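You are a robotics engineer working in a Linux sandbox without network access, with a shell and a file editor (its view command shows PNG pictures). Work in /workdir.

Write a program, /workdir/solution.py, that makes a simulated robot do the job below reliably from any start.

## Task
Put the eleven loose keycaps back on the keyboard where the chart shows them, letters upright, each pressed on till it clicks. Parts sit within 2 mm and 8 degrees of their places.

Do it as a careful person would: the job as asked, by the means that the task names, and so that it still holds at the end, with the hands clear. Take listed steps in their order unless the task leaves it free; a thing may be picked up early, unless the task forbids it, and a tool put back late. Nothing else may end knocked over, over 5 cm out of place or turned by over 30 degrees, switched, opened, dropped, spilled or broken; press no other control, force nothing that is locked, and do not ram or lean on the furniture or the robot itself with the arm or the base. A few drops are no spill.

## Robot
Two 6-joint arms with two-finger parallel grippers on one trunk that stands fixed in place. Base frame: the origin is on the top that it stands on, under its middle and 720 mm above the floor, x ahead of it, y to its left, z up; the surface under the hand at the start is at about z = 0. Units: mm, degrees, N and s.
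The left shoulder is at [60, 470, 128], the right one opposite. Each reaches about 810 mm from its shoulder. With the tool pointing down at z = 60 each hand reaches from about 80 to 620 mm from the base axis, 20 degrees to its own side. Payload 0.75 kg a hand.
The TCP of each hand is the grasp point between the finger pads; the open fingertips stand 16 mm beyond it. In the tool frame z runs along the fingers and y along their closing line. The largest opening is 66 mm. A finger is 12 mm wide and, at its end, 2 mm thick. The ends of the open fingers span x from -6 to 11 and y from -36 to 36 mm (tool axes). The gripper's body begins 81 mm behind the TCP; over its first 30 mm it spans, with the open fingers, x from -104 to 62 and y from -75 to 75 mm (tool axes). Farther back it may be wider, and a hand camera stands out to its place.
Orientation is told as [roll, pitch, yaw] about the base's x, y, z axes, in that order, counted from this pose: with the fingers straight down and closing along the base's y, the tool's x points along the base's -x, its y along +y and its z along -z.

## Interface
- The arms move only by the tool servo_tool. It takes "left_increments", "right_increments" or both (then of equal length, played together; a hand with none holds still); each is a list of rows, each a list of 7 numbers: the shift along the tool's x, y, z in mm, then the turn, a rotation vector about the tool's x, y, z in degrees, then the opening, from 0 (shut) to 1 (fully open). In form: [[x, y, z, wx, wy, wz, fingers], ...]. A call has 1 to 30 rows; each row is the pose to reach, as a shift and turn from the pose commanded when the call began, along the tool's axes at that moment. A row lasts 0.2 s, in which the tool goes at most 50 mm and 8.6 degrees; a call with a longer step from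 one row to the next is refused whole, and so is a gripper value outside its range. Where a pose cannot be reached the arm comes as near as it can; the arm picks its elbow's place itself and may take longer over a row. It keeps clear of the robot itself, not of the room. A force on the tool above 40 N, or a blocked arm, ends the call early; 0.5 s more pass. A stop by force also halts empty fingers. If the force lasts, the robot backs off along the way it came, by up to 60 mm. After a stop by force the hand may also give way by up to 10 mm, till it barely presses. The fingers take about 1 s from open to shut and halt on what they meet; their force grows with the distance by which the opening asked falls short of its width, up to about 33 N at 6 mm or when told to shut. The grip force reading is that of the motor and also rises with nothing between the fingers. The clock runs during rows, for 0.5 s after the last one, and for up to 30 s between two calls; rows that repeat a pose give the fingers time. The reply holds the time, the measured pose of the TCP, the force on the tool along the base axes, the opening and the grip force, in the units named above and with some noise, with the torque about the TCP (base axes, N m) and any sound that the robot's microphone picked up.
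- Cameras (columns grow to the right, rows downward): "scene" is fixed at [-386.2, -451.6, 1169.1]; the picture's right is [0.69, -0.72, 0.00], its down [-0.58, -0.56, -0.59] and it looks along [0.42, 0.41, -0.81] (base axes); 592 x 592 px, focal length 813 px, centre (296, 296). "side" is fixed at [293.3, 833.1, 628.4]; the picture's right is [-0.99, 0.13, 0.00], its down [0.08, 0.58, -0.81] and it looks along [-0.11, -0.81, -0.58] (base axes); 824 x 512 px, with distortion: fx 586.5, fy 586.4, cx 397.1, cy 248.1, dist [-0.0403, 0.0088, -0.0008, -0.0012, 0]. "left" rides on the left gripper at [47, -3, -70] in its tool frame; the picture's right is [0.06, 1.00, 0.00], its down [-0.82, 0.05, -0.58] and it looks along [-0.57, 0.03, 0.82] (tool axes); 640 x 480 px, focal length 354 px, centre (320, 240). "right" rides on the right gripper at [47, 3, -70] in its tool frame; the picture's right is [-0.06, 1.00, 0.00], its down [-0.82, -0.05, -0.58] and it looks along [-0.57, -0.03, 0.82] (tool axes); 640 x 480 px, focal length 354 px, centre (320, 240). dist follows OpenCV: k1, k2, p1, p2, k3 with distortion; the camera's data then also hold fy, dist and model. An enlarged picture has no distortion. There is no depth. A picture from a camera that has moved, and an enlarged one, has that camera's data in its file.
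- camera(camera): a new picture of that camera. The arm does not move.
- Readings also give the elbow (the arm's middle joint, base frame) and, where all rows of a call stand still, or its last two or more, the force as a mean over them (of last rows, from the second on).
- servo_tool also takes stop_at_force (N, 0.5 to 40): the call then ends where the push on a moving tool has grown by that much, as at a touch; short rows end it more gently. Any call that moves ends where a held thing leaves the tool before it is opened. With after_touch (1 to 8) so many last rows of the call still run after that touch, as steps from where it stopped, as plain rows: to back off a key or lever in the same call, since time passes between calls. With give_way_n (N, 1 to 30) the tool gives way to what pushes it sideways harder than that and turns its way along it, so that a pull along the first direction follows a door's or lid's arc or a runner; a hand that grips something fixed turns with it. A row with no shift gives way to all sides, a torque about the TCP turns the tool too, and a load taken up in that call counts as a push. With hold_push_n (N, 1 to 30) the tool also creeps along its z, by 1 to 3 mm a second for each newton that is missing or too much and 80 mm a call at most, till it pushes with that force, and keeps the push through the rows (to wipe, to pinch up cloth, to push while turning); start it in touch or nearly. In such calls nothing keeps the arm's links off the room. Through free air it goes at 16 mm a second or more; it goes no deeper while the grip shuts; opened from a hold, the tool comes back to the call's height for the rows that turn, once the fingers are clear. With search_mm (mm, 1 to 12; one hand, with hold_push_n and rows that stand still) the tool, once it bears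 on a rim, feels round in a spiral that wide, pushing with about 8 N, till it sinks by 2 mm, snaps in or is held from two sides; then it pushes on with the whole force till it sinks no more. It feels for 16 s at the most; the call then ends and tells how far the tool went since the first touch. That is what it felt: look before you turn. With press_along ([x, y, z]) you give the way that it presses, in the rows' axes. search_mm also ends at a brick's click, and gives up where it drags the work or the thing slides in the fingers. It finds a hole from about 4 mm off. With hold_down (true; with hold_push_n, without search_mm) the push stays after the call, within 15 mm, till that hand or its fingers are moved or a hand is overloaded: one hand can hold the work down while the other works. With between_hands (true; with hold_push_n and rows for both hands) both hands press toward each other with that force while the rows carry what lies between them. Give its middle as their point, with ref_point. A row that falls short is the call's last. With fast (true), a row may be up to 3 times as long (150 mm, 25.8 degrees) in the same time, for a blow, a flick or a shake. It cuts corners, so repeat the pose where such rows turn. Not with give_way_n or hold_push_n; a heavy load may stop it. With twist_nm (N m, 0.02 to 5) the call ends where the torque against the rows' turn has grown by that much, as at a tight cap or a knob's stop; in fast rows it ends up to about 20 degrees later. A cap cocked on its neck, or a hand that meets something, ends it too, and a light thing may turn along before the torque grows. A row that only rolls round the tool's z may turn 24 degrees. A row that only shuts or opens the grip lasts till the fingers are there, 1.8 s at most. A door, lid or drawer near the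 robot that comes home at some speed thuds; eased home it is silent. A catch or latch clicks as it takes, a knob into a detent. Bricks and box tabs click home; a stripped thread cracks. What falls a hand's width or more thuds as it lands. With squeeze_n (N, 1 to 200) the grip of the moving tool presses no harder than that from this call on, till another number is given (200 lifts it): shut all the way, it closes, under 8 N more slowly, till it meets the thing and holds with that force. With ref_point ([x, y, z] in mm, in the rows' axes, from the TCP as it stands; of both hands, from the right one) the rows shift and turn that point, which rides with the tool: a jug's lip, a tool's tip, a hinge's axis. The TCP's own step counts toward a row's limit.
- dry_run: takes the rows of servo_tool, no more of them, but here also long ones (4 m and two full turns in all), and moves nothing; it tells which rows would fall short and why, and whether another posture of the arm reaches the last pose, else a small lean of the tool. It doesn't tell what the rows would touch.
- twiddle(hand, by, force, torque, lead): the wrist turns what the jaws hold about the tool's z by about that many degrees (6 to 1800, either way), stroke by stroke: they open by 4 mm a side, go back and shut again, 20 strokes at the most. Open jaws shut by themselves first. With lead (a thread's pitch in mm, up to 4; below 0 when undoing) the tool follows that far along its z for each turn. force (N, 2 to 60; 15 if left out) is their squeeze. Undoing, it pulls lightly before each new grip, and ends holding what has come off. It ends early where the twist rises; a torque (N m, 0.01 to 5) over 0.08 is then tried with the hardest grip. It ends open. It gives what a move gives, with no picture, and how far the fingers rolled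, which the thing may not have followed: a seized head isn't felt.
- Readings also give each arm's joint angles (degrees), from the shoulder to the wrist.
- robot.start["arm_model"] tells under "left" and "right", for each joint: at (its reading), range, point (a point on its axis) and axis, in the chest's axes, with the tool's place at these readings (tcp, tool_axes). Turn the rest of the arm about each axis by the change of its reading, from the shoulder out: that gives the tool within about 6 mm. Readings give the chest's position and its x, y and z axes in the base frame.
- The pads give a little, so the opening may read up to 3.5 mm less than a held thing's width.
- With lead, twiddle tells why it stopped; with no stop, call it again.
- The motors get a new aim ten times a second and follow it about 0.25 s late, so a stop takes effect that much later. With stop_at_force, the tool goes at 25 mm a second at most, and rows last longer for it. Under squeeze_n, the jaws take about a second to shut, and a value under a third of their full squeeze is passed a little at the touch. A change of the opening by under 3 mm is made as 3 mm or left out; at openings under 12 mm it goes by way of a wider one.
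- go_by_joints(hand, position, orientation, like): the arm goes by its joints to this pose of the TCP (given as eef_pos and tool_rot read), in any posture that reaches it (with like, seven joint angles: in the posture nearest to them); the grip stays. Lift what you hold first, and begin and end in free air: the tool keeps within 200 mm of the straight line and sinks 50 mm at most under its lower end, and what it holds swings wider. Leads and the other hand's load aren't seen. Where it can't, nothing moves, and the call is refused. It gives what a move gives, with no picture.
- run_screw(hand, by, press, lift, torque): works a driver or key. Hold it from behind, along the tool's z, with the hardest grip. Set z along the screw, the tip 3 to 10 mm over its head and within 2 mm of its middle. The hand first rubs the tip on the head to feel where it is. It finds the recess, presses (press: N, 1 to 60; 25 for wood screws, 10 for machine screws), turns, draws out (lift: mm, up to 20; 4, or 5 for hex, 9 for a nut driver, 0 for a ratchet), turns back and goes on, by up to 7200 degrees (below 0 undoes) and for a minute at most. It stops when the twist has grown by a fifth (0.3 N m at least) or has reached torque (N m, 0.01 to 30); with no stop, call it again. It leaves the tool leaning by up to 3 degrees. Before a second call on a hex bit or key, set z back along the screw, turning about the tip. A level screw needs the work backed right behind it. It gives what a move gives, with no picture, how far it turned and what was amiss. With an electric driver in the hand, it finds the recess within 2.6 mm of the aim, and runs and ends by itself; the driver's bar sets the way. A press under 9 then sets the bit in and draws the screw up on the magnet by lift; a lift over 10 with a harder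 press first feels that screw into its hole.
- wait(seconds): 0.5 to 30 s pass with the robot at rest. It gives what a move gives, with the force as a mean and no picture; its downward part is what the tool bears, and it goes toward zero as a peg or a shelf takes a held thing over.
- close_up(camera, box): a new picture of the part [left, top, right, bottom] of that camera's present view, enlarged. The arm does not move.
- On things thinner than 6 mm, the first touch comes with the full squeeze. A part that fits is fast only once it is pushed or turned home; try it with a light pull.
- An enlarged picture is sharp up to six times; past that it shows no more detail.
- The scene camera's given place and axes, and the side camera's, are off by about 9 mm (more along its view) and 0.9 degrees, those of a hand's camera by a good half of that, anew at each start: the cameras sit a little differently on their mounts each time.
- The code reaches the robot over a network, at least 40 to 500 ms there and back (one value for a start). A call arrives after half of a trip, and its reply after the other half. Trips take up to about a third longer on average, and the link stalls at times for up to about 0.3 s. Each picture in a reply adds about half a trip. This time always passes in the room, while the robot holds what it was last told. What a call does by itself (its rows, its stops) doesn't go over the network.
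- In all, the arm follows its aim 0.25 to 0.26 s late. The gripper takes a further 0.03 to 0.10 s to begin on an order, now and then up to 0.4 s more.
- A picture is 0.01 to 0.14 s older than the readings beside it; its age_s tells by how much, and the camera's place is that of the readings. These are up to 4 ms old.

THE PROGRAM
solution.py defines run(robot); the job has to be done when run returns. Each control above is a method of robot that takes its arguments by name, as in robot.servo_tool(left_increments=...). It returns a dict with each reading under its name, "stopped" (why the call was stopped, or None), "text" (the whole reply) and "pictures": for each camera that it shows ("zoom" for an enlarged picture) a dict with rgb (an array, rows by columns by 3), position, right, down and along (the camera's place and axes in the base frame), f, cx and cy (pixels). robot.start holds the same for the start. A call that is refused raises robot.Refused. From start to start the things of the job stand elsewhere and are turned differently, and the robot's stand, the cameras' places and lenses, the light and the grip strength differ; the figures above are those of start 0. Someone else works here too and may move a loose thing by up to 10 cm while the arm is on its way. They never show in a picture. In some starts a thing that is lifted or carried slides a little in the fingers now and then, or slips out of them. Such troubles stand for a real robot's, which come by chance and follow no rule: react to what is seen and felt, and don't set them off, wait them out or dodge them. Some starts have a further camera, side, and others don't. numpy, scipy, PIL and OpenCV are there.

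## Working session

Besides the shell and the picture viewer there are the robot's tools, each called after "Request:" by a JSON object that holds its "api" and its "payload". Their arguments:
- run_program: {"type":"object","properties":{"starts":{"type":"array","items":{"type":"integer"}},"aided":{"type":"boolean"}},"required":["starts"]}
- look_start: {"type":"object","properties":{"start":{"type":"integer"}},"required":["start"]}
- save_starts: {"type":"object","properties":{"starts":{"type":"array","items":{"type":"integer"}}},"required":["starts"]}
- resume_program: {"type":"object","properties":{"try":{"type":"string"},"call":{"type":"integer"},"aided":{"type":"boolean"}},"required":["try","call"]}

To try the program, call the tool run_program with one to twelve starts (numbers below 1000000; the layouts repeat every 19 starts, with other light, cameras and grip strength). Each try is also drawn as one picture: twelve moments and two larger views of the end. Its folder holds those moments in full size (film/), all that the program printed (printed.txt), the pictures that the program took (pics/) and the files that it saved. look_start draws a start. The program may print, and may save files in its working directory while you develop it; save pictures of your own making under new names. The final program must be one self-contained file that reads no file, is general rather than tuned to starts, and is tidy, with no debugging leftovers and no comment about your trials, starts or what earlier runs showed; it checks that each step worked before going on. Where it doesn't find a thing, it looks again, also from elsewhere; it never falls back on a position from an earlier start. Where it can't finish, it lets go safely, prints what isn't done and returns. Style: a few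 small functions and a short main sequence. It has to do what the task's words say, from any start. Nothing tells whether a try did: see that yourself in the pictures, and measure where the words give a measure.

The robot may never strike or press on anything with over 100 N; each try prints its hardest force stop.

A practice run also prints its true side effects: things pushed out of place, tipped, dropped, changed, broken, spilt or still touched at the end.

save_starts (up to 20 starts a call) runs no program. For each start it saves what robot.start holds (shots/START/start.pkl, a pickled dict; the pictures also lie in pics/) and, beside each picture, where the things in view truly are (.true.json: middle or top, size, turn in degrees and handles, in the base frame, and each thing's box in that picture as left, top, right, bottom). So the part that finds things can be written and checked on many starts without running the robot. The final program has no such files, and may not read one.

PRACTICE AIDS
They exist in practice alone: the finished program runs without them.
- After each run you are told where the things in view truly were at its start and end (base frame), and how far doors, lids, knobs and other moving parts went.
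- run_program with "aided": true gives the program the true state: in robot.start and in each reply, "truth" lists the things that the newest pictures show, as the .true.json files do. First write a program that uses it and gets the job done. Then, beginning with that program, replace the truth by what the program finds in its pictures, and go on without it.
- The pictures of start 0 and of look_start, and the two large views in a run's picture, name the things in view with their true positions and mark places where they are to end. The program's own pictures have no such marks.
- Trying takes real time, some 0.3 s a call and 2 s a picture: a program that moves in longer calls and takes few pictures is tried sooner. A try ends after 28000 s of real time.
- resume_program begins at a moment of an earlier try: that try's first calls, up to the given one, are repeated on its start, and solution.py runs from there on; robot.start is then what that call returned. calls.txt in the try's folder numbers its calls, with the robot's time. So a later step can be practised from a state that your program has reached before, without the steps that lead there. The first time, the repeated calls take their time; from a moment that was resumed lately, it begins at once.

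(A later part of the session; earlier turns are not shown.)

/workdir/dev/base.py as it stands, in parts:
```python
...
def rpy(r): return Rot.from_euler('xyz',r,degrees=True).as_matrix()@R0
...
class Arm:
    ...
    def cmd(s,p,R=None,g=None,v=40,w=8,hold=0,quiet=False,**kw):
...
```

```bash
cd /workdir/runs/002_start0; ls . pics; cut -c1-200 printed.txt | head -100; head -5 calls.txt
```

```text
.:
calls.txt
film
film.png
pics
printed.txt
solution.py

pics:
000_left.json
000_left.png
000_right.json
000_right.png
000_scene.json
000_scene.png
000_side.json
000_side.png
003_left.json
003_left.png
005_left.json
005_left.png
006_zoom.json
006_zoom.png
008_zoom.json
008_zoom.png
009_zoom.json
009_zoom.png
070_left.json
070_left.png
072_left.json
072_left.png
073_zoom.json
073_zoom.png
076_left.json
076_left.png
078_left.json
078_left.png
079_zoom.json
079_zoom.png
080_zoom.json
080_zoom.png
cmd [ 300 -300  220] -> [ 301.6 -298.6  218.5] err [ 1.6  1.4 -1.5] [-0.2, 0.3, 0.1] F [4.5, 2.7, 2.3] gap 66.0 0.1 None 1.4 []
clock: 1.4
left_eef_pos: [350.4, 46.3, 217.1]
left_tool_rot: [0.8, 0.4, -0.2]
left_ft_force: [2.8, -2.6, 2.1]
left_wrist_torque: [0.09, 0.09, 0.01]
left_finger_gap: 66.0
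left_grip_force: 0.0
left_joint angles: [55.6, 37.3, 0.0, 36.0, -0.1, 107.6, 55.3]
left_elbow: [190.1, 281.1, 330.0]
right_eef_pos: [301.6, -298.6, 218.5]
right_tool_rot: [-0.2, 0.3, 0.1]
right_ft_force: [4.5, 2.7, 2.3]
right_wrist_torque: [-0.05, 0.09, 0.03]
right_finger_gap: 66.0
right_grip_force: 0.1
right_joint angles: [35.4, -11.6, 0.0, 104.6, 0.0, 87.5, 35.2]
right_elbow: [58.1, -471.0, 434.1]
right joints allow a turn about the tool's z of: [140.0, -210.0]
chest position: [0.0, 0.2, 128.0]
chest axes: [[1.0, 0.0, 0.0], [0.0, 1.0, 0.0], [0.0, 0.0, 1.0]]
['stopped', 'text', 'clock', 'left_eef_pos', 'left_tool_rot', 'left_ft_force', 'left_wrist_torque', 'left_finger_gap', 'left_grip_force', 'left_joint angles', 'left_elbow', 'right_eef_pos', 'right_too
cmd [340  60 130] -> [339.7  60.3 122.1] err [-0.3  0.3 -7.9] [1.0, 0.6, 0.2] F [4.8, -7.2, -0.6] gap 66.0 0.0 None 2.8 []
taken
['stopped', 'text', 'taken', 'truth', 'pictures']
cmd [340  60  70] -> [340.1  58.9  77.1] err [ 0.1 -1.1  7.1] [-0.5, -0.4, 0.1] F [1.4, 0.1, 1.9] gap 66.0 0.0 None 4.5 []
2.00 times; it has an f, cx and cy of its own
{'position': array([292.9,  55.9, 146.5]), 'right': array([-0.0622,  0.998 , -0.0066]), 'down': array([0.8121, 0.0544, 0.5809]), 'along': array([ 0.5802,  0.0308, -0.814 ]), 'f': 709.0, 'cx': 320.0, '
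{'position': array([292.8,  55.9, 146.4]), 'right': array([-0.0622,  0.9981, -0.0064]), 'down': array([0.8122, 0.0543, 0.5808]), 'along': array([ 0.58  ,  0.0309, -0.8141]), 'f': 354.5, 'cx': 320.0, '
{'position': array([292.8,  55.9, 146.3]), 'right': array([-0.0622,  0.9981, -0.0062]), 'down': array([0.8123, 0.0542, 0.5807]), 'along': array([ 0.5799,  0.0311, -0.8141]), 'f': 1418.0, 'cx': 320.0, 
cmd [340.5  60.   70. ] -> [340.   59.   75.9] err [-0.5 -1.   5.9] [-0.5, -0.4, 0.1] F [-0.1, -0.7, 1.4] gap 66.0 0.1 None 7.3 []
cmd [341.  60.  70.] -> [340.   59.   75.7] err [-1.  -1.   5.7] [-0.4, -0.4, 0.1] F [-0.4, 0.7, 1.3] gap 66.0 0.1 None 8.3 []
cmd [341.5  60.   70. ] -> [340.4  59.5  74.8] err [-1.1 -0.5  4.8] [-0.4, -0.3, 0.2] F [-0.3, 1.3, 0.9] gap 66.0 0.0 None 9.4 []
cmd [342.  60.  70.] -> [340.5  59.6  74.6] err [-1.5 -0.4  4.6] [-0.3, -0.3, 0.2] F [-1.5, 2.5, 0.6] gap 66.0 0.2 None 10.4 []
cmd [342.5  60.   70. ] -> [340.9  59.9  74.5] err [-1.6 -0.1  4.5] [-0.3, -0.3, 0.2] F [-1.0, 0.2, 0.9] gap 66.0 0.1 None 11.4 []
cmd [343.  60.  70.] -> [341.7  60.2  73.4] err [-1.3  0.2  3.4] [-0.3, -0.3, 0.2] F [-3.2, 4.2, -0.4] gap 66.0 0.0 None 12.4 []
cmd [342.5  60.   70. ] -> [341.8  60.1  73.4] err [-0.7  0.1  3.4] [-0.3, -0.3, 0.2] F [-0.1, 1.3, 1.6] gap 66.0 0.0 None 13.4 []
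cmd [342.  60.  70.] -> [341.8  60.1  73.3] err [-0.2  0.1  3.3] [-0.3, -0.2, 0.2] F [-0.9, 0.8, 2.1] gap 66.0 0.2 None 14.4 []
cmd [341.5  60.   70. ] -> [341.8  60.1  73.2] err [0.3 0.1 3.2] [-0.3, -0.2, 0.2] F [-1.0, 2.1, 0.2] gap 66.0 0.0 None 15.4 []
cmd [341.  60.  70.] -> [341.8  60.1  73.1] err [0.8 0.1 3.1] [-0.3, -0.2, 0.2] F [-0.5, 2.2, 0.6] gap 66.0 0.1 None 16.5 []
cmd [340.5  60.   70. ] -> [341.7  60.   73. ] err [1.2 0.  3. ] [-0.2, -0.2, 0.2] F [0.1, -0.5, 0.8] gap 66.0 0.1 None 17.5 []
cmd [340.  60.  70.] -> [341.6  60.   72.9] err [1.6 0.  2.9] [-0.2, -0.2, 0.2] F [0.8, -0.7, 0.9] gap 66.0 0.0 None 18.5 []
cmd [339.5  60.   70. ] -> [341.1  60.3  72.9] err [1.6 0.3 2.9] [-0.2, -0.2, 0.2] F [1.5, -0.8, 0.8] gap 66.0 0.0 None 19.5 []
cmd [339.  60.  70.] -> [340.2  60.5  71.7] err [1.2 0.5 1.7] [-0.1, -0.1, 0.1] F [2.0, -2.3, 0.5] gap 66.0 0.0 None 20.5 []
cmd [338.5  60.   70. ] -> [340.1  60.5  71.6] err [1.6 0.5 1.6] [-0.1, -0.1, 0.1] F [1.5, -2.2, 1.7] gap 66.0 0.1 None 21.5 []
cmd [338.  60.  70.] -> [340.   60.6  71.4] err [2.  0.6 1.4] [-0.1, -0.1, 0.1] F [1.3, -2.6, -0.6] gap 66.0 0.1 None 22.5 []
cmd [338.   60.5  70. ] -> [339.9  60.6  71.3] err [1.9 0.1 1.3] [0.0, -0.1, 0.1] F [2.0, -1.2, 1.1] gap 66.0 0.2 None 23.5 []
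cmd [338.  61.  70.] -> [339.7  60.6  71.2] err [ 1.7 -0.4  1.2] [0.0, -0.1, 0.1] F [1.6, -1.5, 0.2] gap 66.0 0.0 None 24.6 []
cmd [338.   61.5  70. ] -> [339.   62.1  69.1] err [ 1.   0.6 -0.9] [0.2, 0.1, 0.1] F [2.7, -4.0, 0.3] gap 66.0 0.0 None 25.6 []
cmd [338.  62.  70.] -> [338.9  62.1  69. ] err [ 0.9  0.1 -1. ] [0.2, 0.1, 0.1] F [2.9, -3.5, 0.9] gap 66.0 0.0 None 26.6 []
cmd [338.   62.5  70. ] -> [338.4  62.7  68. ] err [ 0.4  0.2 -2. ] [0.3, 0.2, 0.1] F [2.9, -5.2, 1.2] gap 66.0 0.1 None 27.6 []
cmd [338.  63.  70.] -> [338.3  62.8  68. ] err [ 0.3 -0.2 -2. ] [0.3, 0.2, 0.1] F [2.2, -4.2, 0.5] gap 66.0 0.1 None 28.6 []
cmd [338.   62.5  70. ] -> [338.3  62.8  68. ] err [ 0.3  0.3 -2. ] [0.3, 0.2, 0.1] F [2.6, -3.5, 0.5] gap 66.0 0.0 None 29.6 []
cmd [338.  62.  70.] -> [338.2  62.9  68. ] err [ 0.2  0.9 -2. ] [0.3, 0.2, 0.1] F [2.9, -3.0, 1.0] gap 66.0 0.1 None 30.6 []
cmd [338.   61.5  70. ] -> [338.2  62.9  68. ] err [ 0.2  1.4 -2. ] [0.3, 0.2, 0.1] F [-0.2, 0.7, -1.0] gap 66.0 0.1 None 31.6 []
cmd [338.  61.  70.] -> [338.2  62.8  68.1] err [ 0.2  1.8 -1.9] [0.3, 0.2, 0.1] F [0.2, 0.3, -0.4] gap 66.0 0.0 None 32.6 []
cmd [338.   60.5  70. ] -> [338.2  62.8  68.2] err [ 0.2  2.3 -1.8] [0.3, 0.1, 0.1] F [-0.1, 0.5, 0.2] gap 66.0 0.0 None 33.6 []
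cmd [338.  60.  70.] -> [338.2  62.7  68.3] err [ 0.2  2.7 -1.7] [0.2, 0.1, 0.1] F [0.7, 0.4, -0.9] gap 66.0 0.1 None 34.6 []
cmd [338.   59.5  70. ] -> [337.9  61.4  69. ] err [-0.1  1.9 -1. ] [0.1, 0.0, 0.0] F [-2.4, 4.0, -2.0] gap 66.0 0.1 None 35.6 []
cmd [338.  59.  70.] -> [337.9  61.3  69.2] err [-0.1  2.3 -0.8] [0.1, 0.0, 0.0] F [-2.8, 2.5, -1.1] gap 66.0 0.0 None 36.6 []
cmd [338.   58.5  70. ] -> [337.9  59.4  70.8] err [-0.1  0.9  0.8] [-0.2, -0.1, 0.0] F [-2.3, 4.6, 0.6] gap 66.0 0.1 None 37.7 []
cmd [338.  58.  70.] -> [337.9  59.3  70.9] err [-0.1  1.3  0.9] [-0.2, -0.1, 0.0] F [-2.6, 4.7, -0.2] gap 66.0 0.0 None 38.6 []
cmd [338.   58.   70.5] -> [337.9  59.2  71. ] err [-0.1  1.2  0.5] [-0.2, -0.1, 0.0] F [-2.9, 3.9, -0.5] gap 66.0 0.1 None 39.7 []
cmd [338.  58.  71.] -> [337.4  59.3  71. ] err [-0.6  1.3  0. ] [-0.1, -0.1, 0.0] F [-1.2, 3.2, -0.7] gap 66.0 0.1 None 40.7 []
cmd [338.   58.   71.5] -> [337.4  59.2  71.2] err [-0.6  1.2 -0.3] [0.0, 0.0, 0.0] F [-2.7, 4.1, -2.0] gap 66.0 0.0 None 41.7 []
cmd [338.  58.  72.] -> [337.4  59.6  71.9] err [-0.6  1.6 -0.1] [0.0, 0.0, 0.0] F [-1.9, 3.8, -2.1] gap 66.0 0.2 None 42.7 []
cmd [338.   58.   72.5] -> [337.5  59.5  72.1] err [-0.5  1.5 -0.4] [0.0, 0.0, 0.0] F [-2.2, 3.6, -0.2] gap 66.0 0.0 None 43.7 []
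cmd [338.  58.  73.] -> [337.3  59.1  72.4] err [-0.7  1.1 -0.6] [0.0, 0.0, 0.0] F [-3.3, 3.4, -1.2] gap 66.0 0.1 None 44.7 []
cmd [338.   58.   72.5] -> [337.4  59.   72.6] err [-0.6  1.   0.1] [0.0, 0.0, 0.0] F [-1.2, 3.5, -1.3] gap 66.0 0.0 None 45.7 []
cmd [338.  58.  72.] -> [337.4  58.9  72.6] err [-0.6  0.9  0.6] [0.0, 0.0, 0.0] F [-2.4, 2.1, 0.7] gap 66.0 0.1 None 46.7 []
cmd [338.   58.   71.5] -> [337.4  58.8  72.7] err [-0.6  0.8  1.2] [0.0, 0.0, 0.0] F [-1.8, 2.3, -0.8] gap 66.0 0.0 None 47.8 []
cmd [338.  58.  71.] -> [337.5  58.8  72.7] err [-0.5  0.8  1.7] [0.0, 0.0, 0.0] F [-1.7, 1.6, -0.4] gap 66.0 0.0 None 48.8 []
cmd [338.   58.   70.5] -> [337.5  58.7  72.7] err [-0.5  0.7  2.2] [-0.1, -0.1, 0.0] F [-0.7, 1.7, -0.1] gap 66.0 0.0 None 49.8 []
cmd [338.  58.  70.] -> [337.7  58.7  73. ] err [-0.3  0.7  3. ] [-0.1, -0.1, 0.0] F [-2.0, 2.5, 0.2] gap 66.0 0.0 None 50.8 []
cmd [338.   58.   69.5] -> [337.7  58.7  73. ] err [-0.3  0.7  3.5] [-0.1, -0.1, 0.0] F [-1.0, 1.6, 0.8] gap 66.0 0.0 None 51.8 []
cmd [338.  58.  69.] -> [337.9  58.3  72.9] err [-0.1  0.3  3.9] [-0.2, -0.1, 0.0] F [-1.2, 2.4, 0.9] gap 66.0 0.1 None 52.8 []
cmd [338.   58.   68.5] -> [338.1  57.8  72.5] err [ 0.1 -0.2  4. ] [-0.3, -0.2, 0.0] F [1.1, -0.7, 1.7] gap 66.0 0.1 None 53.8 []
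cmd [338.  58.  68.] -> [338.3  57.5  72.3] err [ 0.3 -0.5  4.3] [-0.3, -0.2, 0.0] F [-0.3, 0.4, 1.7] gap 66.0 0.0 None 54.8 []
cmd [340  60 130] -> [338.1  60.9 118.5] err [ -1.9   0.9 -11.5] [0.9, 0.6, 0.2] F [0.6, -1.2, -2.0] gap 66.0 0.0 None 56.0 []
cmd [215 353 130] -> [215.7 351.8 130.7] err [ 0.7 -1.2  0.7] [-0.4, -0.7, -25.9] F [2.0, -1.1, -0.6] gap 66.0 0.0 None 58.4 []
cmd [215 353  50] -> [215.4 351.   53.3] err [ 0.4 -2.   3.3] [-0.4, -0.9, -26.0] F [0.3, 0.4, 1.2] gap 66.0 0.0 None 60.1 []
cmd [215 353  50] -> [214.6 351.6  51.6] err [-0.4 -1.4  1.6] [-0.4, -0.8, -26.0] F [0.7, -0.9, 1.4] gap 26.0 0.0 None 63.3 []
cmd [215 353  50] -> [214.4 351.7  51.4] err [-0.6 -1.3  1.4] [-0.4, -0.8, -26.0] F [-0.3, -0.4, 1.3] gap 0.0 25.8 None 65.7 []
1 1.4 s servo_tool
2 2.8 s servo_tool
3 3.1 s camera
4 4.5 s servo_tool
5 4.8 s camera
```

```bash
cd /workdir; cat > dev/mont.py <<'EOF'
import sys,cv2,numpy as np,os
def mont(files,cols=2,w=640,out='/tmp/a.png',flip=False):
    ims=[]
    for f in files:
        im=cv2.imread(f) if isinstance(f,str) else f
        if flip: im=im[::-1,::-1]
        h=int(round(w*0.75)); s=min(w/im.shape[1],h/im.shape[0])
        im=cv2.resize(im,None,fx=s,fy=s,interpolation=cv2.INTER_AREA if s<1 else cv2.INTER_CUBIC)
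        c=np.zeros((h,w,3),np.uint8); c[:im.shape[0],:im.shape[1]]=im[:h,:w]
        if isinstance(f,str): cv2.putText(c,os.path.basename(f)[:-4],(4,16),0,0.55,(0,255,0),1)
        ims.append(c)
    while len(ims)%cols: ims.append(np.zeros_like(ims[0]))
    cv2.imwrite(out,np.vstack([np.hstack(ims[i:i+cols]) for i in range(0,len(ims),cols)]))
if __name__=='__main__':
    mont(sys.argv[3:],int(sys.argv[1]),int(sys.argv[2]))
EOF
cd runs/002_start0/pics; python3 /workdir/dev/mont.py 3 640 003_left.png 005_left.png 006_zoom.png 009_zoom.png 070_left.png 072_left.png 073_zoom.png 078_left.png 079_zoom.png; cat 009_zoom.json 073_zoom.json 005_left.json; python3 -c "
import cv2
for f in ('006','009','073','080'): print(cv2.imread(f+'_zoom.png').shape)"
```

```text
{"position": [292.8, 55.9, 146.3], "right": [-0.0622, 0.9981, -0.0062], "down": [0.8123, 0.0542, 0.5807], "along": [0.5799, 0.0311, -0.8141], "f": 1418.0, "cx": 320.0, "cy": 720.0, "age_s": 0.035}{"position": [171.3, 369.7, 122.1], "right": [0.3833, 0.9236, -0.0057], "down": [0.7496, -0.3075, 0.5861], "along": [0.5395, -0.229, -0.8103], "f": 1063.5, "cx": 320.0, "cy": 540.0, "age_s": 0.031}{"position": [292.9, 55.9, 146.7], "right": [-0.0622, 0.998, -0.0068], "down": [0.812, 0.0545, 0.581], "along": [0.5803, 0.0307, -0.8139], "f": 354.5, "cx": 320.0, "cy": 240.0, "age_s": 0.037}(480, 640, 3)
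(480, 640, 3)
(480, 640, 3)
(511, 824, 3)
```

View /tmp/a.png

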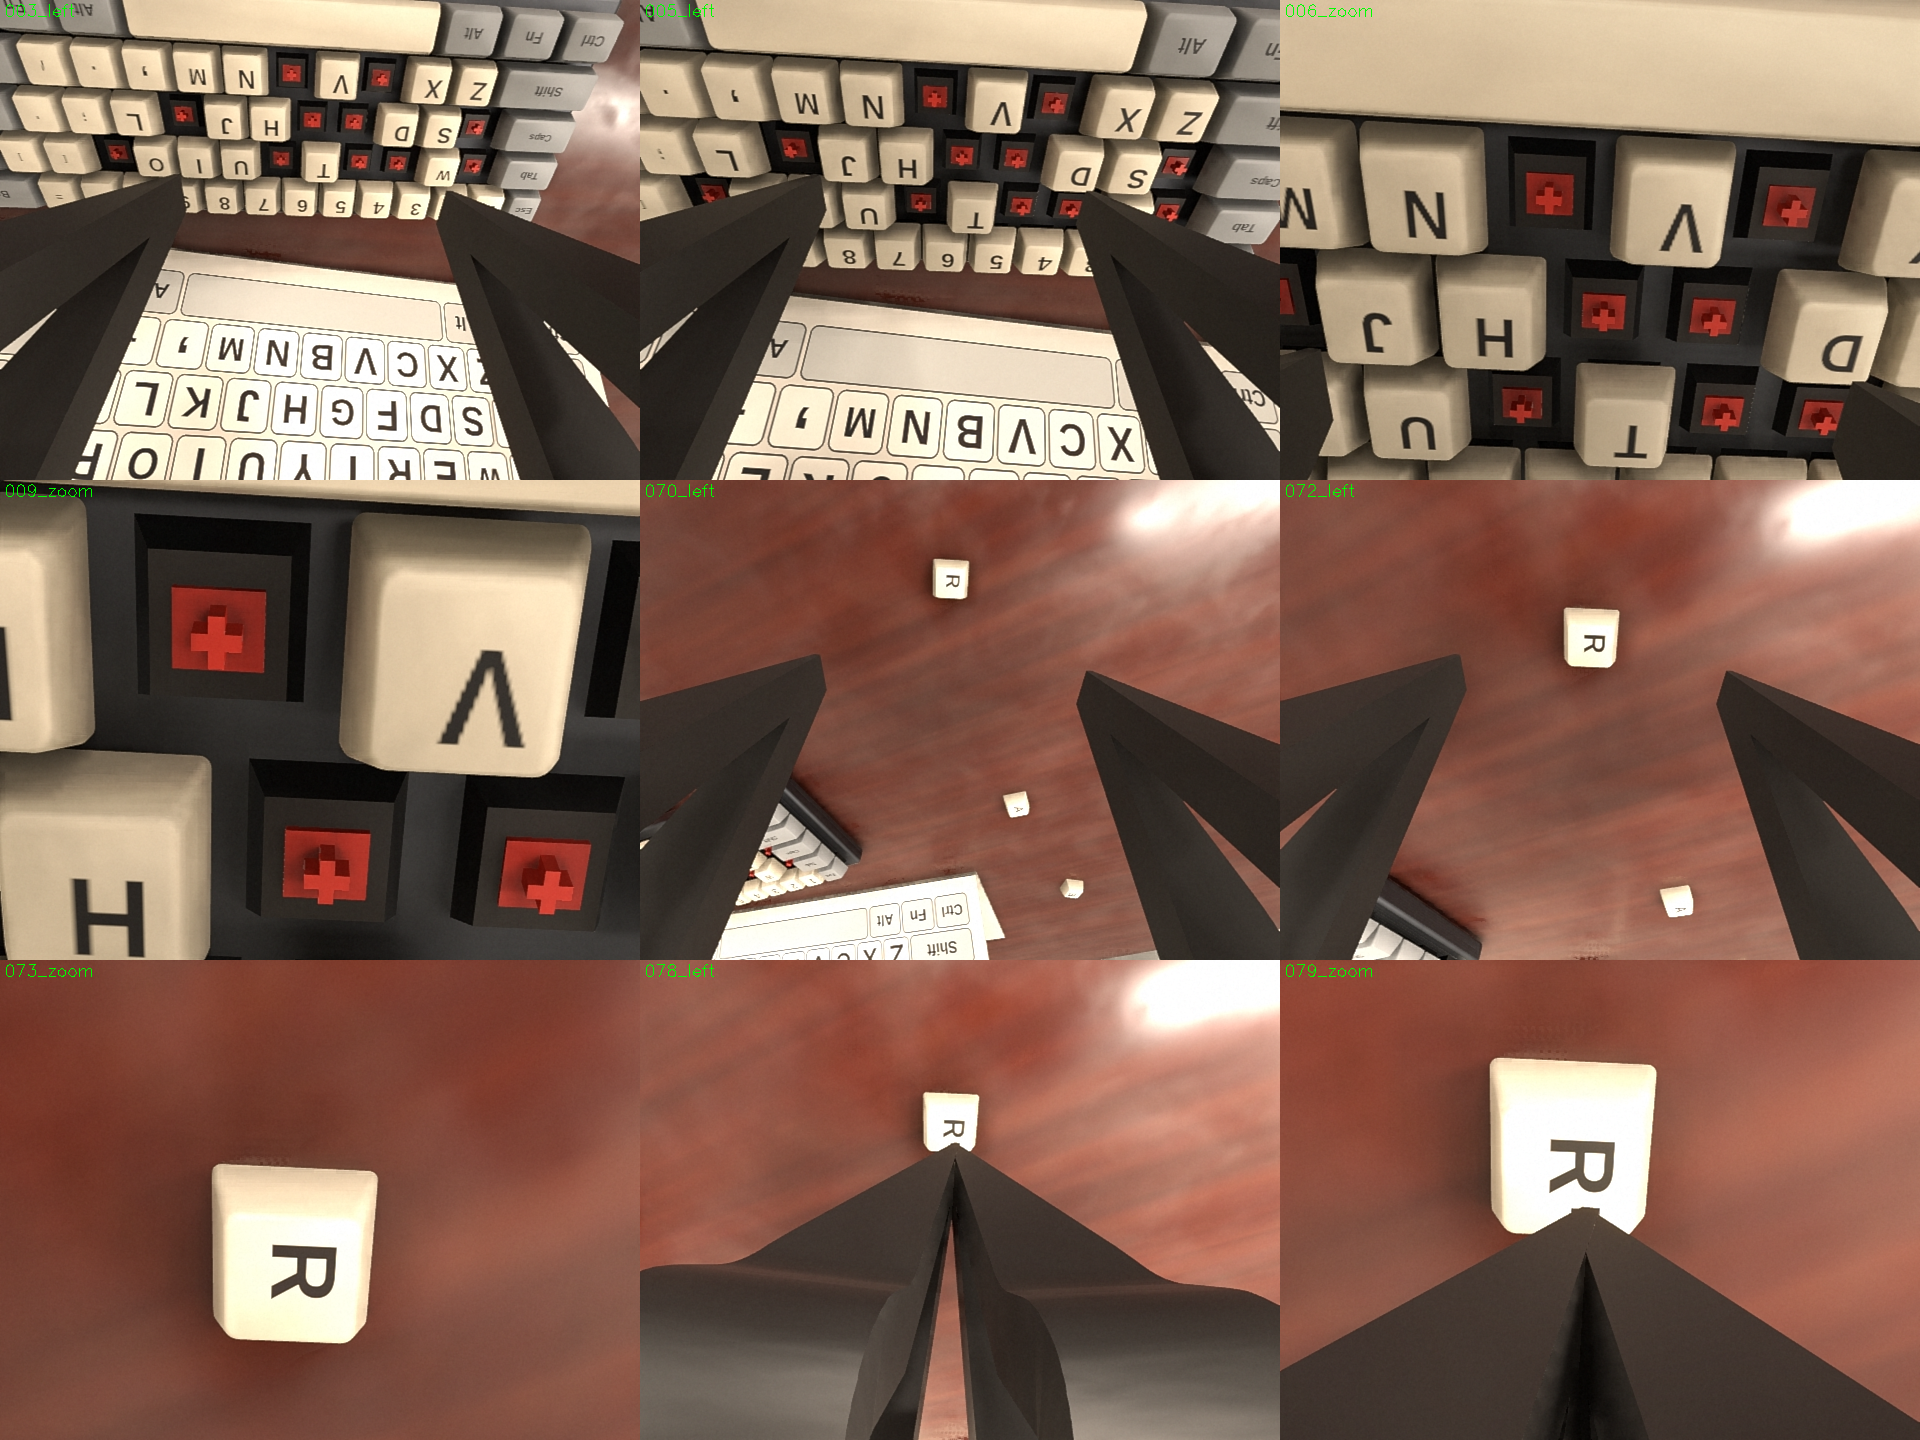

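```bash
cd /workdir; cat >> dev/base.py <<'EOF'
class Rec:
    def __init__(s,robot):
        s._r=robot; s.start=robot.start; s.Refused=robot.Refused; s.log=[('start',{},s._strip(robot.start))]; s.n=0; s.tag=''
    def _strip(s,r):
        d={k:v for k,v in r.items() if k!='pictures'}
        d['pictures']={c:{k:(cv2.imencode('.png',v)[1] if k=='rgb' else v) for k,v in p.items()} for c,p in r.get('pictures',{}).items()}
        return d
    def __getattr__(s,name):
        f=getattr(s._r,name)
        def g(**kw):
            r=f(**kw); d=s._strip(r); d['tag']=s.tag; s.log.append((name,kw,d)); return r
        return g
    def save(s): pickle.dump(s.log,open('log.pkl','wb'))
EOF
cat dev/base.py > solution.py; cat >> solution.py <<'EOF'
def run(robot):
    robot=Rec(robot)
    try: body(robot)
    finally: robot.save()
def body(robot):
    L=Arm(robot,'left'); Rr=Arm(robot,'right')
    r=Rr.cmd([250,-330,220],rpy([0,0,0]))
    robot.tag='kb'
    for p,o in [([340,60,150],[0,0,0]),([350,110,90],[0,0,0]),([350,40,90],[0,0,0]),([350,-30,90],[0,0,0]),([330,60,90],[0,-25,0]),([320,60,90],[0,-45,0]),([340,60,110],[0,0,40]),([340,60,110],[0,0,90]),([340,40,110],[0,0,-50]),([340,60,110],[0,0,-90]),([340,60,110],[20,0,0]),([340,60,110],[-20,0,0])]:
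        L.cmd(p,rpy(o),hold=3)
        robot.camera(camera='left')
        robot.close_up(camera='left',box=[160,0,480,240])
    robot.tag='rep'
    L.cmd([340,60,90],rpy([0,0,0]),g=0.3)
    for i in range(6):
        L.cmd([335,55,85],v=10)
        L.cmd([340,60,65],v=4,hold=2)
        robot.camera(camera='left')
        r=robot.wait(seconds=2); print('   after wait',r['left_eef_pos'])
    for i in range(6):
        L.cmd([340,60,85],v=10)
        L.cmd([340,60,65],v=4,hold=2)
        robot.camera(camera='left')
    L.cmd([340,60,130],g=1)
    robot.tag='cap'
    for o in ([0,0,-26],[0,0,19],[0,0,64],[0,0,154],[0,0,-71],[0,-35,-26],[0,-55,-26]):
        L.cmd([215,353,45],rpy(o),hold=3)
        pic=robot.camera(camera='left')['pictures']['left']
        d=np.array([215,353,5])-pic['position']; u=pic['cx']+pic['f']*(d@pic['right'])/(d@pic['along']); v=pic['cy']+pic['f']*(d@pic['down'])/(d@pic['along'])
        g=pic['rgb'].min(2).astype(np.float32); ys,xs=np.mgrid[:480,:640]; m=(g>170)&(np.hypot(xs-u,ys-v)<70)
        if m.any(): u,v=xs[m].mean(),ys[m].mean()
        robot.close_up(camera='left',box=[int(u-66),max(0,int(v-50)),int(u+66),max(0,int(v-50))+99])
    robot.tag='fing'
    L.cmd([215,250,100],rpy([0,0,0]))
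    for g in (1,0.7,0.4,0.25,0.15,0):
        L.cmd([215,250,100],g=g,hold=5)
        robot.camera(camera='left')
        if g<0.5: robot.close_up(camera='left',box=[240,130,400,250])
    robot.tag='fside'
    for yaw in (0,90):
        L.cmd([215,400,60],rpy([0,0,yaw]),g=0.25)
        pic=robot.camera(camera='side')['pictures']['side']
        d=L.p-pic['position']; u=pic['cx']+pic['f']*(d@pic['right'])/(d@pic['along']); v=pic['cy']+pic['f']*(d@pic['down'])/(d@pic['along'])
        robot.close_up(camera='side',box=[int(u-70),int(v-50),int(u+70),int(v+37)])
EOF
```

```text
(no output)
```

Request:
{"api": "run_program", "payload": {"starts": [0], "aided": true}}

```text
start 0: the program ran to its end; ended at 160 s after 125 calls; force stops 0; side effects: none; picture: runs/003_start0/film.png
truly, at the start (base frame, mm): keycap middle [238.0, -261.0, 5.0], turned -15.0 degrees; keycap middle [533.0, 345.0, 5.0], turned 143.0 degrees; keycap middle [215.0, 353.0, 5.0], turned -26.0 degrees; keycap middle [337.0, -146.0, 5.0], turned -107.0 degrees; keycap middle [432.0, -283.0, 5.0], turned -132.0 degrees; keycap middle [392.0, 332.0, 5.0], turned -7.0 degrees; keycap middle [290.0, -240.0, 5.0], turned -65.0 degrees; keycap middle [226.0, 142.0, 5.0], turned 149.0 degrees; keycap middle [137.0, 195.0, 5.0], turned -28.0 degrees; keycap middle [347.0, -260.0, 5.0], turned 89.0 degrees; keycap middle [179.0, -144.0, 5.0], turned 128.0 degrees; keyboard middle [342.0, 40.0, 16.0], turned -90.0 degrees; layout chart middle [512.0, 49.0, 89.0], turned -98.0 degrees
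truly, at the end (base frame, mm): keycap middle [238.0, -261.0, 5.0], turned -15.0 degrees; keycap middle [533.0, 345.0, 5.0], turned 143.0 degrees; keycap middle [215.0, 353.0, 5.0], turned -26.0 degrees; keycap middle [337.0, -146.0, 5.0], turned -107.0 degrees; keycap middle [432.0, -283.0, 5.0], turned -132.0 degrees; keycap middle [392.0, 332.0, 5.0], turned -7.0 degrees; keycap middle [290.0, -240.0, 5.0], turned -65.0 degrees; keycap middle [226.0, 142.0, 5.0], turned 149.0 degrees; keycap middle [137.0, 195.0, 5.0], turned -28.0 degrees; keycap middle [347.0, -260.0, 5.0], turned 89.0 degrees; keycap middle [179.0, -144.0, 5.0], turned 128.0 degrees; keyboard middle [342.0, 40.0, 16.0], turned -90.0 degrees
0.5, -0.3, 0.3] F [0.6, -2.4, 2.4] gap 19.5 0.1 None 107.1 []
cmd [340  60  85] -> [338.2  61.7  76.7] err [-1.8  1.7 -8.3] [0.7, 0.5, 0.3] F [-0.3, 0.5, -2.2] gap 19.5 0.1 None 108.8 []
cmd [340  60  65] -> [339.6  59.4  69.6] err [-0.4 -0.6  4.6] [-0.4, -0.3, 0.3] F [1.4, -1.8, 2.0] gap 19.5 0.1 None 111.0 []
cmd [340  60 130] -> [338.9  60.9 118.4] err [ -1.1   0.9 -11.6] [0.9, 0.5, 0.3] F [0.5, -2.3, -2.3] gap 66.0 0.1 None 112.7 []
cmd [215 353  45] -> [214.  351.4  44.7] err [-1.  -1.6 -0.3] [-0.3, -0.2, -25.9] F [2.3, -2.5, -1.0] gap 66.0 0.1 None 115.9 []
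cmd [215 353  45] -> [214.1 351.9  44.9] err [-0.9 -1.1 -0.1] [-0.6, -0.1, 18.7] F [-1.8, 0.2, 0.0] gap 66.0 0.0 None 119.5 []
cmd [215 353  45] -> [214.1 352.   45. ] err [-0.9 -1.   0. ] [-0.5, 0.4, 63.6] F [-0.9, -0.1, -0.9] gap 66.0 0.0 None 123.1 []
cmd [215 353  45] -> [216.2 353.1  45. ] err [1.2 0.1 0. ] [0.7, 0.7, 139.7] F [1.1, 0.0, -0.3] gap 66.0 0.2 None 127.2 []
cmd [215 353  45] -> [216.4 353.5  45. ] err [1.4 0.5 0. ] [0.7, 0.7, 140.0] F [-0.3, -0.6, -1.2] gap 66.0 0.1 None 129.2 []
cmd [215 353  45] -> [215.7 356.7  44.3] err [ 0.7  3.7 -0.7] [2.0, -1.2, 142.6] F [-2.7, 1.0, -0.6] gap 66.0 0.0 None 131.2 []
cmd [215 353  45] -> [217.3 357.5  44.6] err [ 2.3  4.5 -0.4] [3.1, -20.9, 141.7] F [-1.9, 1.6, -1.1] gap 66.0 0.0 None 134.2 []
cmd [215 250 100] -> [218.7 434.8  58. ] err [  3.7 184.8 -42. ] [10.7, 14.6, 162.9] F [2.8, 0.1, 0.9] gap 66.0 0.1 None 137.2 []
cmd [215 250 100] -> [218.  434.4  57.3] err [  3.  184.4 -42.7] [10.8, 14.6, 162.9] F [2.3, -0.1, 1.1] gap 66.0 0.0 None 139.2 []
cmd [215 250 100] -> [217.9 434.4  57.2] err [  2.9 184.4 -42.8] [10.8, 14.6, 162.9] F [0.4, -0.5, -0.3] gap 46.0 0.0 None 141.9 []
cmd [215 250 100] -> [217.8 434.4  57.1] err [  2.8 184.4 -42.9] [10.8, 14.6, 162.9] F [0.0, -0.4, 0.7] gap 26.0 0.0 None 144.6 []
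cmd [215 250 100] -> [217.8 434.4  57. ] err [  2.8 184.4 -43. ] [10.8, 14.6, 163.0] F [-0.4, 0.8, 0.4] gap 16.0 0.1 None 147.7 []
cmd [215 250 100] -> [217.8 434.4  56.9] err [  2.8 184.4 -43.1] [10.8, 14.6, 163.0] F [1.3, 0.5, 0.7] gap 10.0 0.0 None 150.8 []
cmd [215 250 100] -> [217.8 434.4  56.8] err [  2.8 184.4 -43.2] [10.8, 14.6, 163.0] F [0.7, 0.0, 0.6] gap 0.0 26.0 None 154.0 []
cmd [215 400  60] -> [217.6 432.2  57.3] err [ 2.6 32.2 -2.7] [10.8, 14.7, 162.8] F [2.8, 1.3, 0.1] gap 16.0 0.0 None 156.4 []
cmd [215 400  60] -> [217.4 432.2  57.7] err [ 2.4 32.2 -2.3] [12.6, 13.4, 171.4] F [0.6, -0.6, 1.0] gap 16.0 0.1 None 158.7 []
```

```bash
cd /workdir/runs/003_start0; cut -c1-150 printed.txt | sed -n 2,44p; ls pics | grep png | tr '\n' ' '; python3 - <<'EOF'
import pickle
L=pickle.load(open('log.pkl','rb'))
for n,k,d in L:
    if n=='servo_tool' and d['tag']=='cap' and abs(d['left_tool_rot'][2]-139.7)<0.1: print(d['text']); print(list(d)); break
EOF
```

```text
cmd [340  60 150] -> [340.2  59.9 142.8] err [ 0.2 -0.1 -7.2] [0.7, 0.5, 0.2] F [5.0, -7.5, 0.4] gap 66.0 0.1 None 3.8 []
cmd [350 110  90] -> [349.8 109.5  83.3] err [-0.2 -0.5 -6.7] [0.6, 0.5, 0.4] F [4.3, -6.4, 0.2] gap 66.0 0.1 None 6.5 []
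cmd [350  40  90] -> [348.   39.5  93.1] err [-2.  -0.5  3.1] [-0.4, -0.2, -0.1] F [-3.1, 5.5, -0.9] gap 66.0 0.1 None 9.3 []
cmd [350 -30  90] -> [347.8 -30.8  92.4] err [-2.2 -0.8  2.4] [-0.3, -0.1, -0.2] F [-3.7, 5.5, -1.3] gap 66.0 0.1 None 12.1 []
cmd [330  60  90] -> [330.2  60.6  83.2] err [ 0.2  0.6 -6.8] [0.8, -24.6, 0.0] F [3.0, -6.9, -1.0] gap 66.0 0.1 None 15.2 []
cmd [320  60  90] -> [320.5  59.8  86.5] err [ 0.5 -0.2 -3.5] [0.1, -45.0, 0.2] F [1.4, -3.3, -1.4] gap 66.0 0.0 None 18.2 []
cmd [340  60 110] -> [339.1  60.8 112.8] err [-0.9  0.8  2.8] [-0.4, -0.2, 39.7] F [-3.8, 5.8, -1.6] gap 66.0 0.0 None 22.2 []
cmd [340  60 110] -> [339.3  60.7 112.8] err [-0.7  0.7  2.8] [-0.2, 0.4, 89.9] F [-2.6, 3.6, -0.8] gap 66.0 0.1 None 26.0 []
cmd [340  40 110] -> [339.9  41.8 113. ] err [-0.1  1.8  3. ] [-0.1, -0.4, -49.7] F [-3.3, 6.0, -1.0] gap 66.0 0.1 None 31.9 []
cmd [340  60 110] -> [339.7  59.5 102.3] err [-0.3 -0.5 -7.7] [-0.5, 0.6, -90.0] F [2.9, -6.3, 0.0] gap 66.0 0.2 None 35.3 []
cmd [340  60 110] -> [339.4  59.7 112.9] err [-0.6 -0.3  2.9] [19.7, -0.1, -0.5] F [-2.9, 5.0, -0.2] gap 66.0 0.1 None 40.1 []
cmd [340  60 110] -> [339.5  59.8 103.2] err [-0.5 -0.2 -6.8] [-19.4, 0.5, -0.1] F [3.8, -7.0, -0.4] gap 66.0 0.1 None 43.5 []
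cmd [340  60  90] -> [338.3  60.8  93.2] err [-1.7  0.8  3.2] [-0.6, -0.2, 0.1] F [-3.3, 5.4, -0.4] gap 19.5 0.1 None 45.8 []
cmd [335  55  85] -> [334.1  56.3  88.3] err [-0.9  1.3  3.3] [-0.2, -0.1, 0.1] F [-3.9, 4.7, 0.9] gap 19.5 0.0 None 46.9 []
cmd [340  60  65] -> [339.   58.   71.6] err [-1.  -2.   6.6] [-0.7, -0.4, 0.3] F [0.8, 0.1, 1.8] gap 19.5 0.0 None 49.3 []
   after wait [339.0, 58.4, 70.5]
cmd [335  55  85] -> [334.6  56.9  80.2] err [-0.4  1.9 -4.8] [0.3, 0.2, 0.1] F [-1.7, 1.8, -1.5] gap 19.5 0.1 None 53.9 []
cmd [340  60  65] -> [339.9  58.6  70.9] err [-0.1 -1.4  5.9] [-0.6, -0.3, 0.3] F [0.5, 0.3, 1.8] gap 19.5 0.0 None 56.3 []
   after wait [339.6, 59.1, 70.4]
cmd [335  55  85] -> [334.9  56.9  80.1] err [-0.1  1.9 -4.9] [0.4, 0.3, 0.1] F [-2.1, 1.1, -1.8] gap 19.5 0.1 None 61.0 []
cmd [340  60  65] -> [339.4  58.2  71.2] err [-0.6 -1.8  6.2] [-0.6, -0.4, 0.3] F [0.5, -0.6, 1.8] gap 19.5 0.1 None 63.5 []
   after wait [339.6, 58.3, 70.3]
cmd [335  55  85] -> [334.9  56.5  79.8] err [-0.1  1.5 -5.2] [0.3, 0.2, 0.1] F [-1.4, 1.9, -2.0] gap 19.5 0.0 None 68.2 []
cmd [340  60  65] -> [338.8  58.8  69.1] err [-1.2 -1.2  4.1] [-0.4, -0.3, 0.3] F [0.7, -1.5, 1.4] gap 19.5 0.1 None 70.6 []
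   after wait [338.8, 59.0, 68.6]
cmd [335  55  85] -> [334.5  56.8  78.9] err [-0.5  1.8 -6.1] [0.4, 0.3, 0.1] F [-0.8, 1.9, -1.4] gap 19.5 0.1 None 75.2 []
cmd [340  60  65] -> [339.2  58.4  69.9] err [-0.8 -1.6  4.9] [-0.5, -0.3, 0.3] F [0.6, -1.0, 1.4] gap 19.5 0.1 None 77.6 []
   after wait [339.5, 58.9, 69.3]
cmd [335  55  85] -> [334.3  57.2  78.6] err [-0.7  2.2 -6.4] [0.5, 0.3, 0.1] F [-1.4, 1.0, -2.6] gap 19.5 0.1 None 82.4 []
cmd [340  60  65] -> [339.5  58.7  69.5] err [-0.5 -1.3  4.5] [-0.5, -0.3, 0.3] F [0.6, -1.5, 2.1] gap 19.5 0.1 None 84.8 []
   after wait [339.3, 58.9, 68.8]
cmd [340  60  85] -> [337.9  61.7  75.6] err [-2.1  1.7 -9.4] [0.8, 0.5, 0.3] F [0.9, -0.6, -2.8] gap 19.5 0.0 None 89.3 []
cmd [340  60  65] -> [339.7  59.   69.5] err [-0.3 -1.   4.5] [-0.4, -0.3, 0.3] F [0.4, -2.4, 1.1] gap 19.5 0.0 None 91.5 []
cmd [340  60  85] -> [337.7  62.   75.7] err [-2.3  2.  -9.3] [0.8, 0.5, 0.3] F [-0.3, 0.7, -2.0] gap 19.5 0.1 None 93.2 []
cmd [340  60  65] -> [340.   58.4  70.6] err [ 0.  -1.6  5.6] [-0.5, -0.4, 0.3] F [0.3, -0.6, 2.0] gap 19.5 0.1 None 95.4 []
cmd [340  60  85] -> [338.1  61.2  76.8] err [-1.9  1.2 -8.2] [0.7, 0.4, 0.3] F [0.3, 0.4, -2.8] gap 19.5 0.0 None 97.1 []
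cmd [340  60  65] -> [340.4  58.2  70.9] err [ 0.4 -1.8  5.9] [-0.6, -0.4, 0.3] F [0.4, -1.8, 2.0] gap 19.5 0.2 None 99.3 []
cmd [340  60  85] -> [337.9  61.7  75.9] err [-2.1  1.7 -9.1] [0.7, 0.5, 0.3] F [-0.1, 0.2, -3.0] gap 19.5 0.0 None 101.0 []
cmd [340  60  65] -> [339.8  59.2  69.3] err [-0.2 -0.8  4.3] [-0.5, -0.3, 0.3] F [1.2, -0.4, 1.4] gap 19.5 0.0 None 103.2 []
cmd [340  60  85] -> [338.3  61.3  76.7] err [-1.7  1.3 -8.3] [0.7, 0.4, 0.3] F [-0.2, 0.2, -2.8] gap 19.5 0.1 None 104.9 []
cmd [340  60  65] -> [339.8  59.   69.9] err [-0.2 -1.   4.9] [-0.5, -0.3, 0.3] F [0.6, -2.4, 2.4] gap 19.5 0.1 None 107.1 []
cmd [340  60  85] -> [338.2  61.7  76.7] err [-1.8  1.7 -8.3] [0.7, 0.5, 0.3] F [-0.3, 0.5, -2.2] gap 19.5 0.1 None 108.8 []
cmd [340  60  65] -> [339.6  59.4  69.6] err [-0.4 -0.6  4.6] [-0.4, -0.3, 0.3] F [1.4, -1.8, 2.0] gap 19.5 0.1 None 111.0 []
000_left.png 000_right.png 000_scene.png 000_side.png 003_left.png 004_zoom.png 007_left.png 008_zoom.png 010_left.png 011_zoom.png 014_left.png 015_zoom.png 017_left.png 018_zoom.png 021_left.png 022_zoom.png 024_left.png 025_zoom.png 028_left.png 029_zoom.png 032_left.png 033_zoom.png 035_left.png 036_zoom.png 039_left.png 040_zoom.png 042_left.png 043_zoom.png 048_left.png 053_left.png 058_left.png 063_left.png 068_left.png 073_left.png 078_left.png 082_left.png 086_left.png 089_left.png 093_left.png 097_left.png 100_left.png 101_zoom.png 104_left.png 105_zoom.png 107_left.png 108_zoom.png 111_left.png 112_zoom.png 114_left.png 115_zoom.png 117_left.png 118_zoom.png 121_left.png 122_zoom.png 125_left.png 128_left.png 130_left.png 131_zoom.png 133_left.png 134_zoom.png 137_left.png 138_zoom.png 140_left.png 141_zoom.png 143_side.png 144_zoom.png 146_side.png 148_zoom.png clock: 127.2
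left_eef_pos: [216.2, 353.1, 45.0]
left_tool_rot: [0.7, 0.7, 139.7]
left_ft_force: [1.1, 0.0, -0.3]
left_wrist_torque: [0.01, -0.02, -0.03]
left_finger_gap: 66.0
left_grip_force: 0.2
left_joint angles: [36.1, -19.3, 0.0, 147.6, 1.0, 50.9, 175.1]
left_elbow: [24.9, 495.0, 431.0]
left hand out of reach, approached as far as the arm can: row 11 (row 11: joint 6 at its end (1 is at the shoulder); short by 1.0 mm and 7.0 degrees)
right_eef_pos: [248.6, -330.7, 219.6]
right_tool_rot: [0.2, -0.4, 0.0]
right_ft_force: [-0.1, 0.7, 0.9]
right_wrist_torque: [0.02, -0.02, 0.01]
right_finger_gap: 66.0
right_grip_force: 0.1
right_joint angles: [36.5, -23.8, 0.0, 115.2, 0.0, 88.2, 36.4]
right_elbow: [7.2, -509.9, 427.0]
left joints allow a turn about the tool's z of: [350.0, 0.0]
chest position: [0.0, 0.2, 128.0]
chest axes: [[1.0, 0.0, 0.0], [0.0, 1.0, 0.0], [0.0, 0.0, 1.0]]
['stopped', 'text', 'clock', 'left_eef_pos', 'left_tool_rot', 'left_ft_force', 'left_wrist_torque', 'left_finger_gap', 'left_grip_force', 'left_joint angles', 'left_elbow', 'left hand out of reach, approached as far as the arm can', 'right_eef_pos', 'right_tool_rot', 'right_ft_force', 'right_wrist_torque', 'right_finger_gap', 'right_grip_force', 'right_joint angles', 'right_elbow', "left joints allow a turn about the tool's z of", 'chest position', 'chest axes', 'truth', 'pictures', 'tag']
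```

```bash
cd /workdir/runs/003_start0/pics; python3 /workdir/dev/mont.py 3 560 018_zoom.png 022_zoom.png 029_zoom.png 101_zoom.png 105_zoom.png 108_zoom.png 131_zoom.png 141_zoom.png 144_zoom.png
```

```text
(no output)
```

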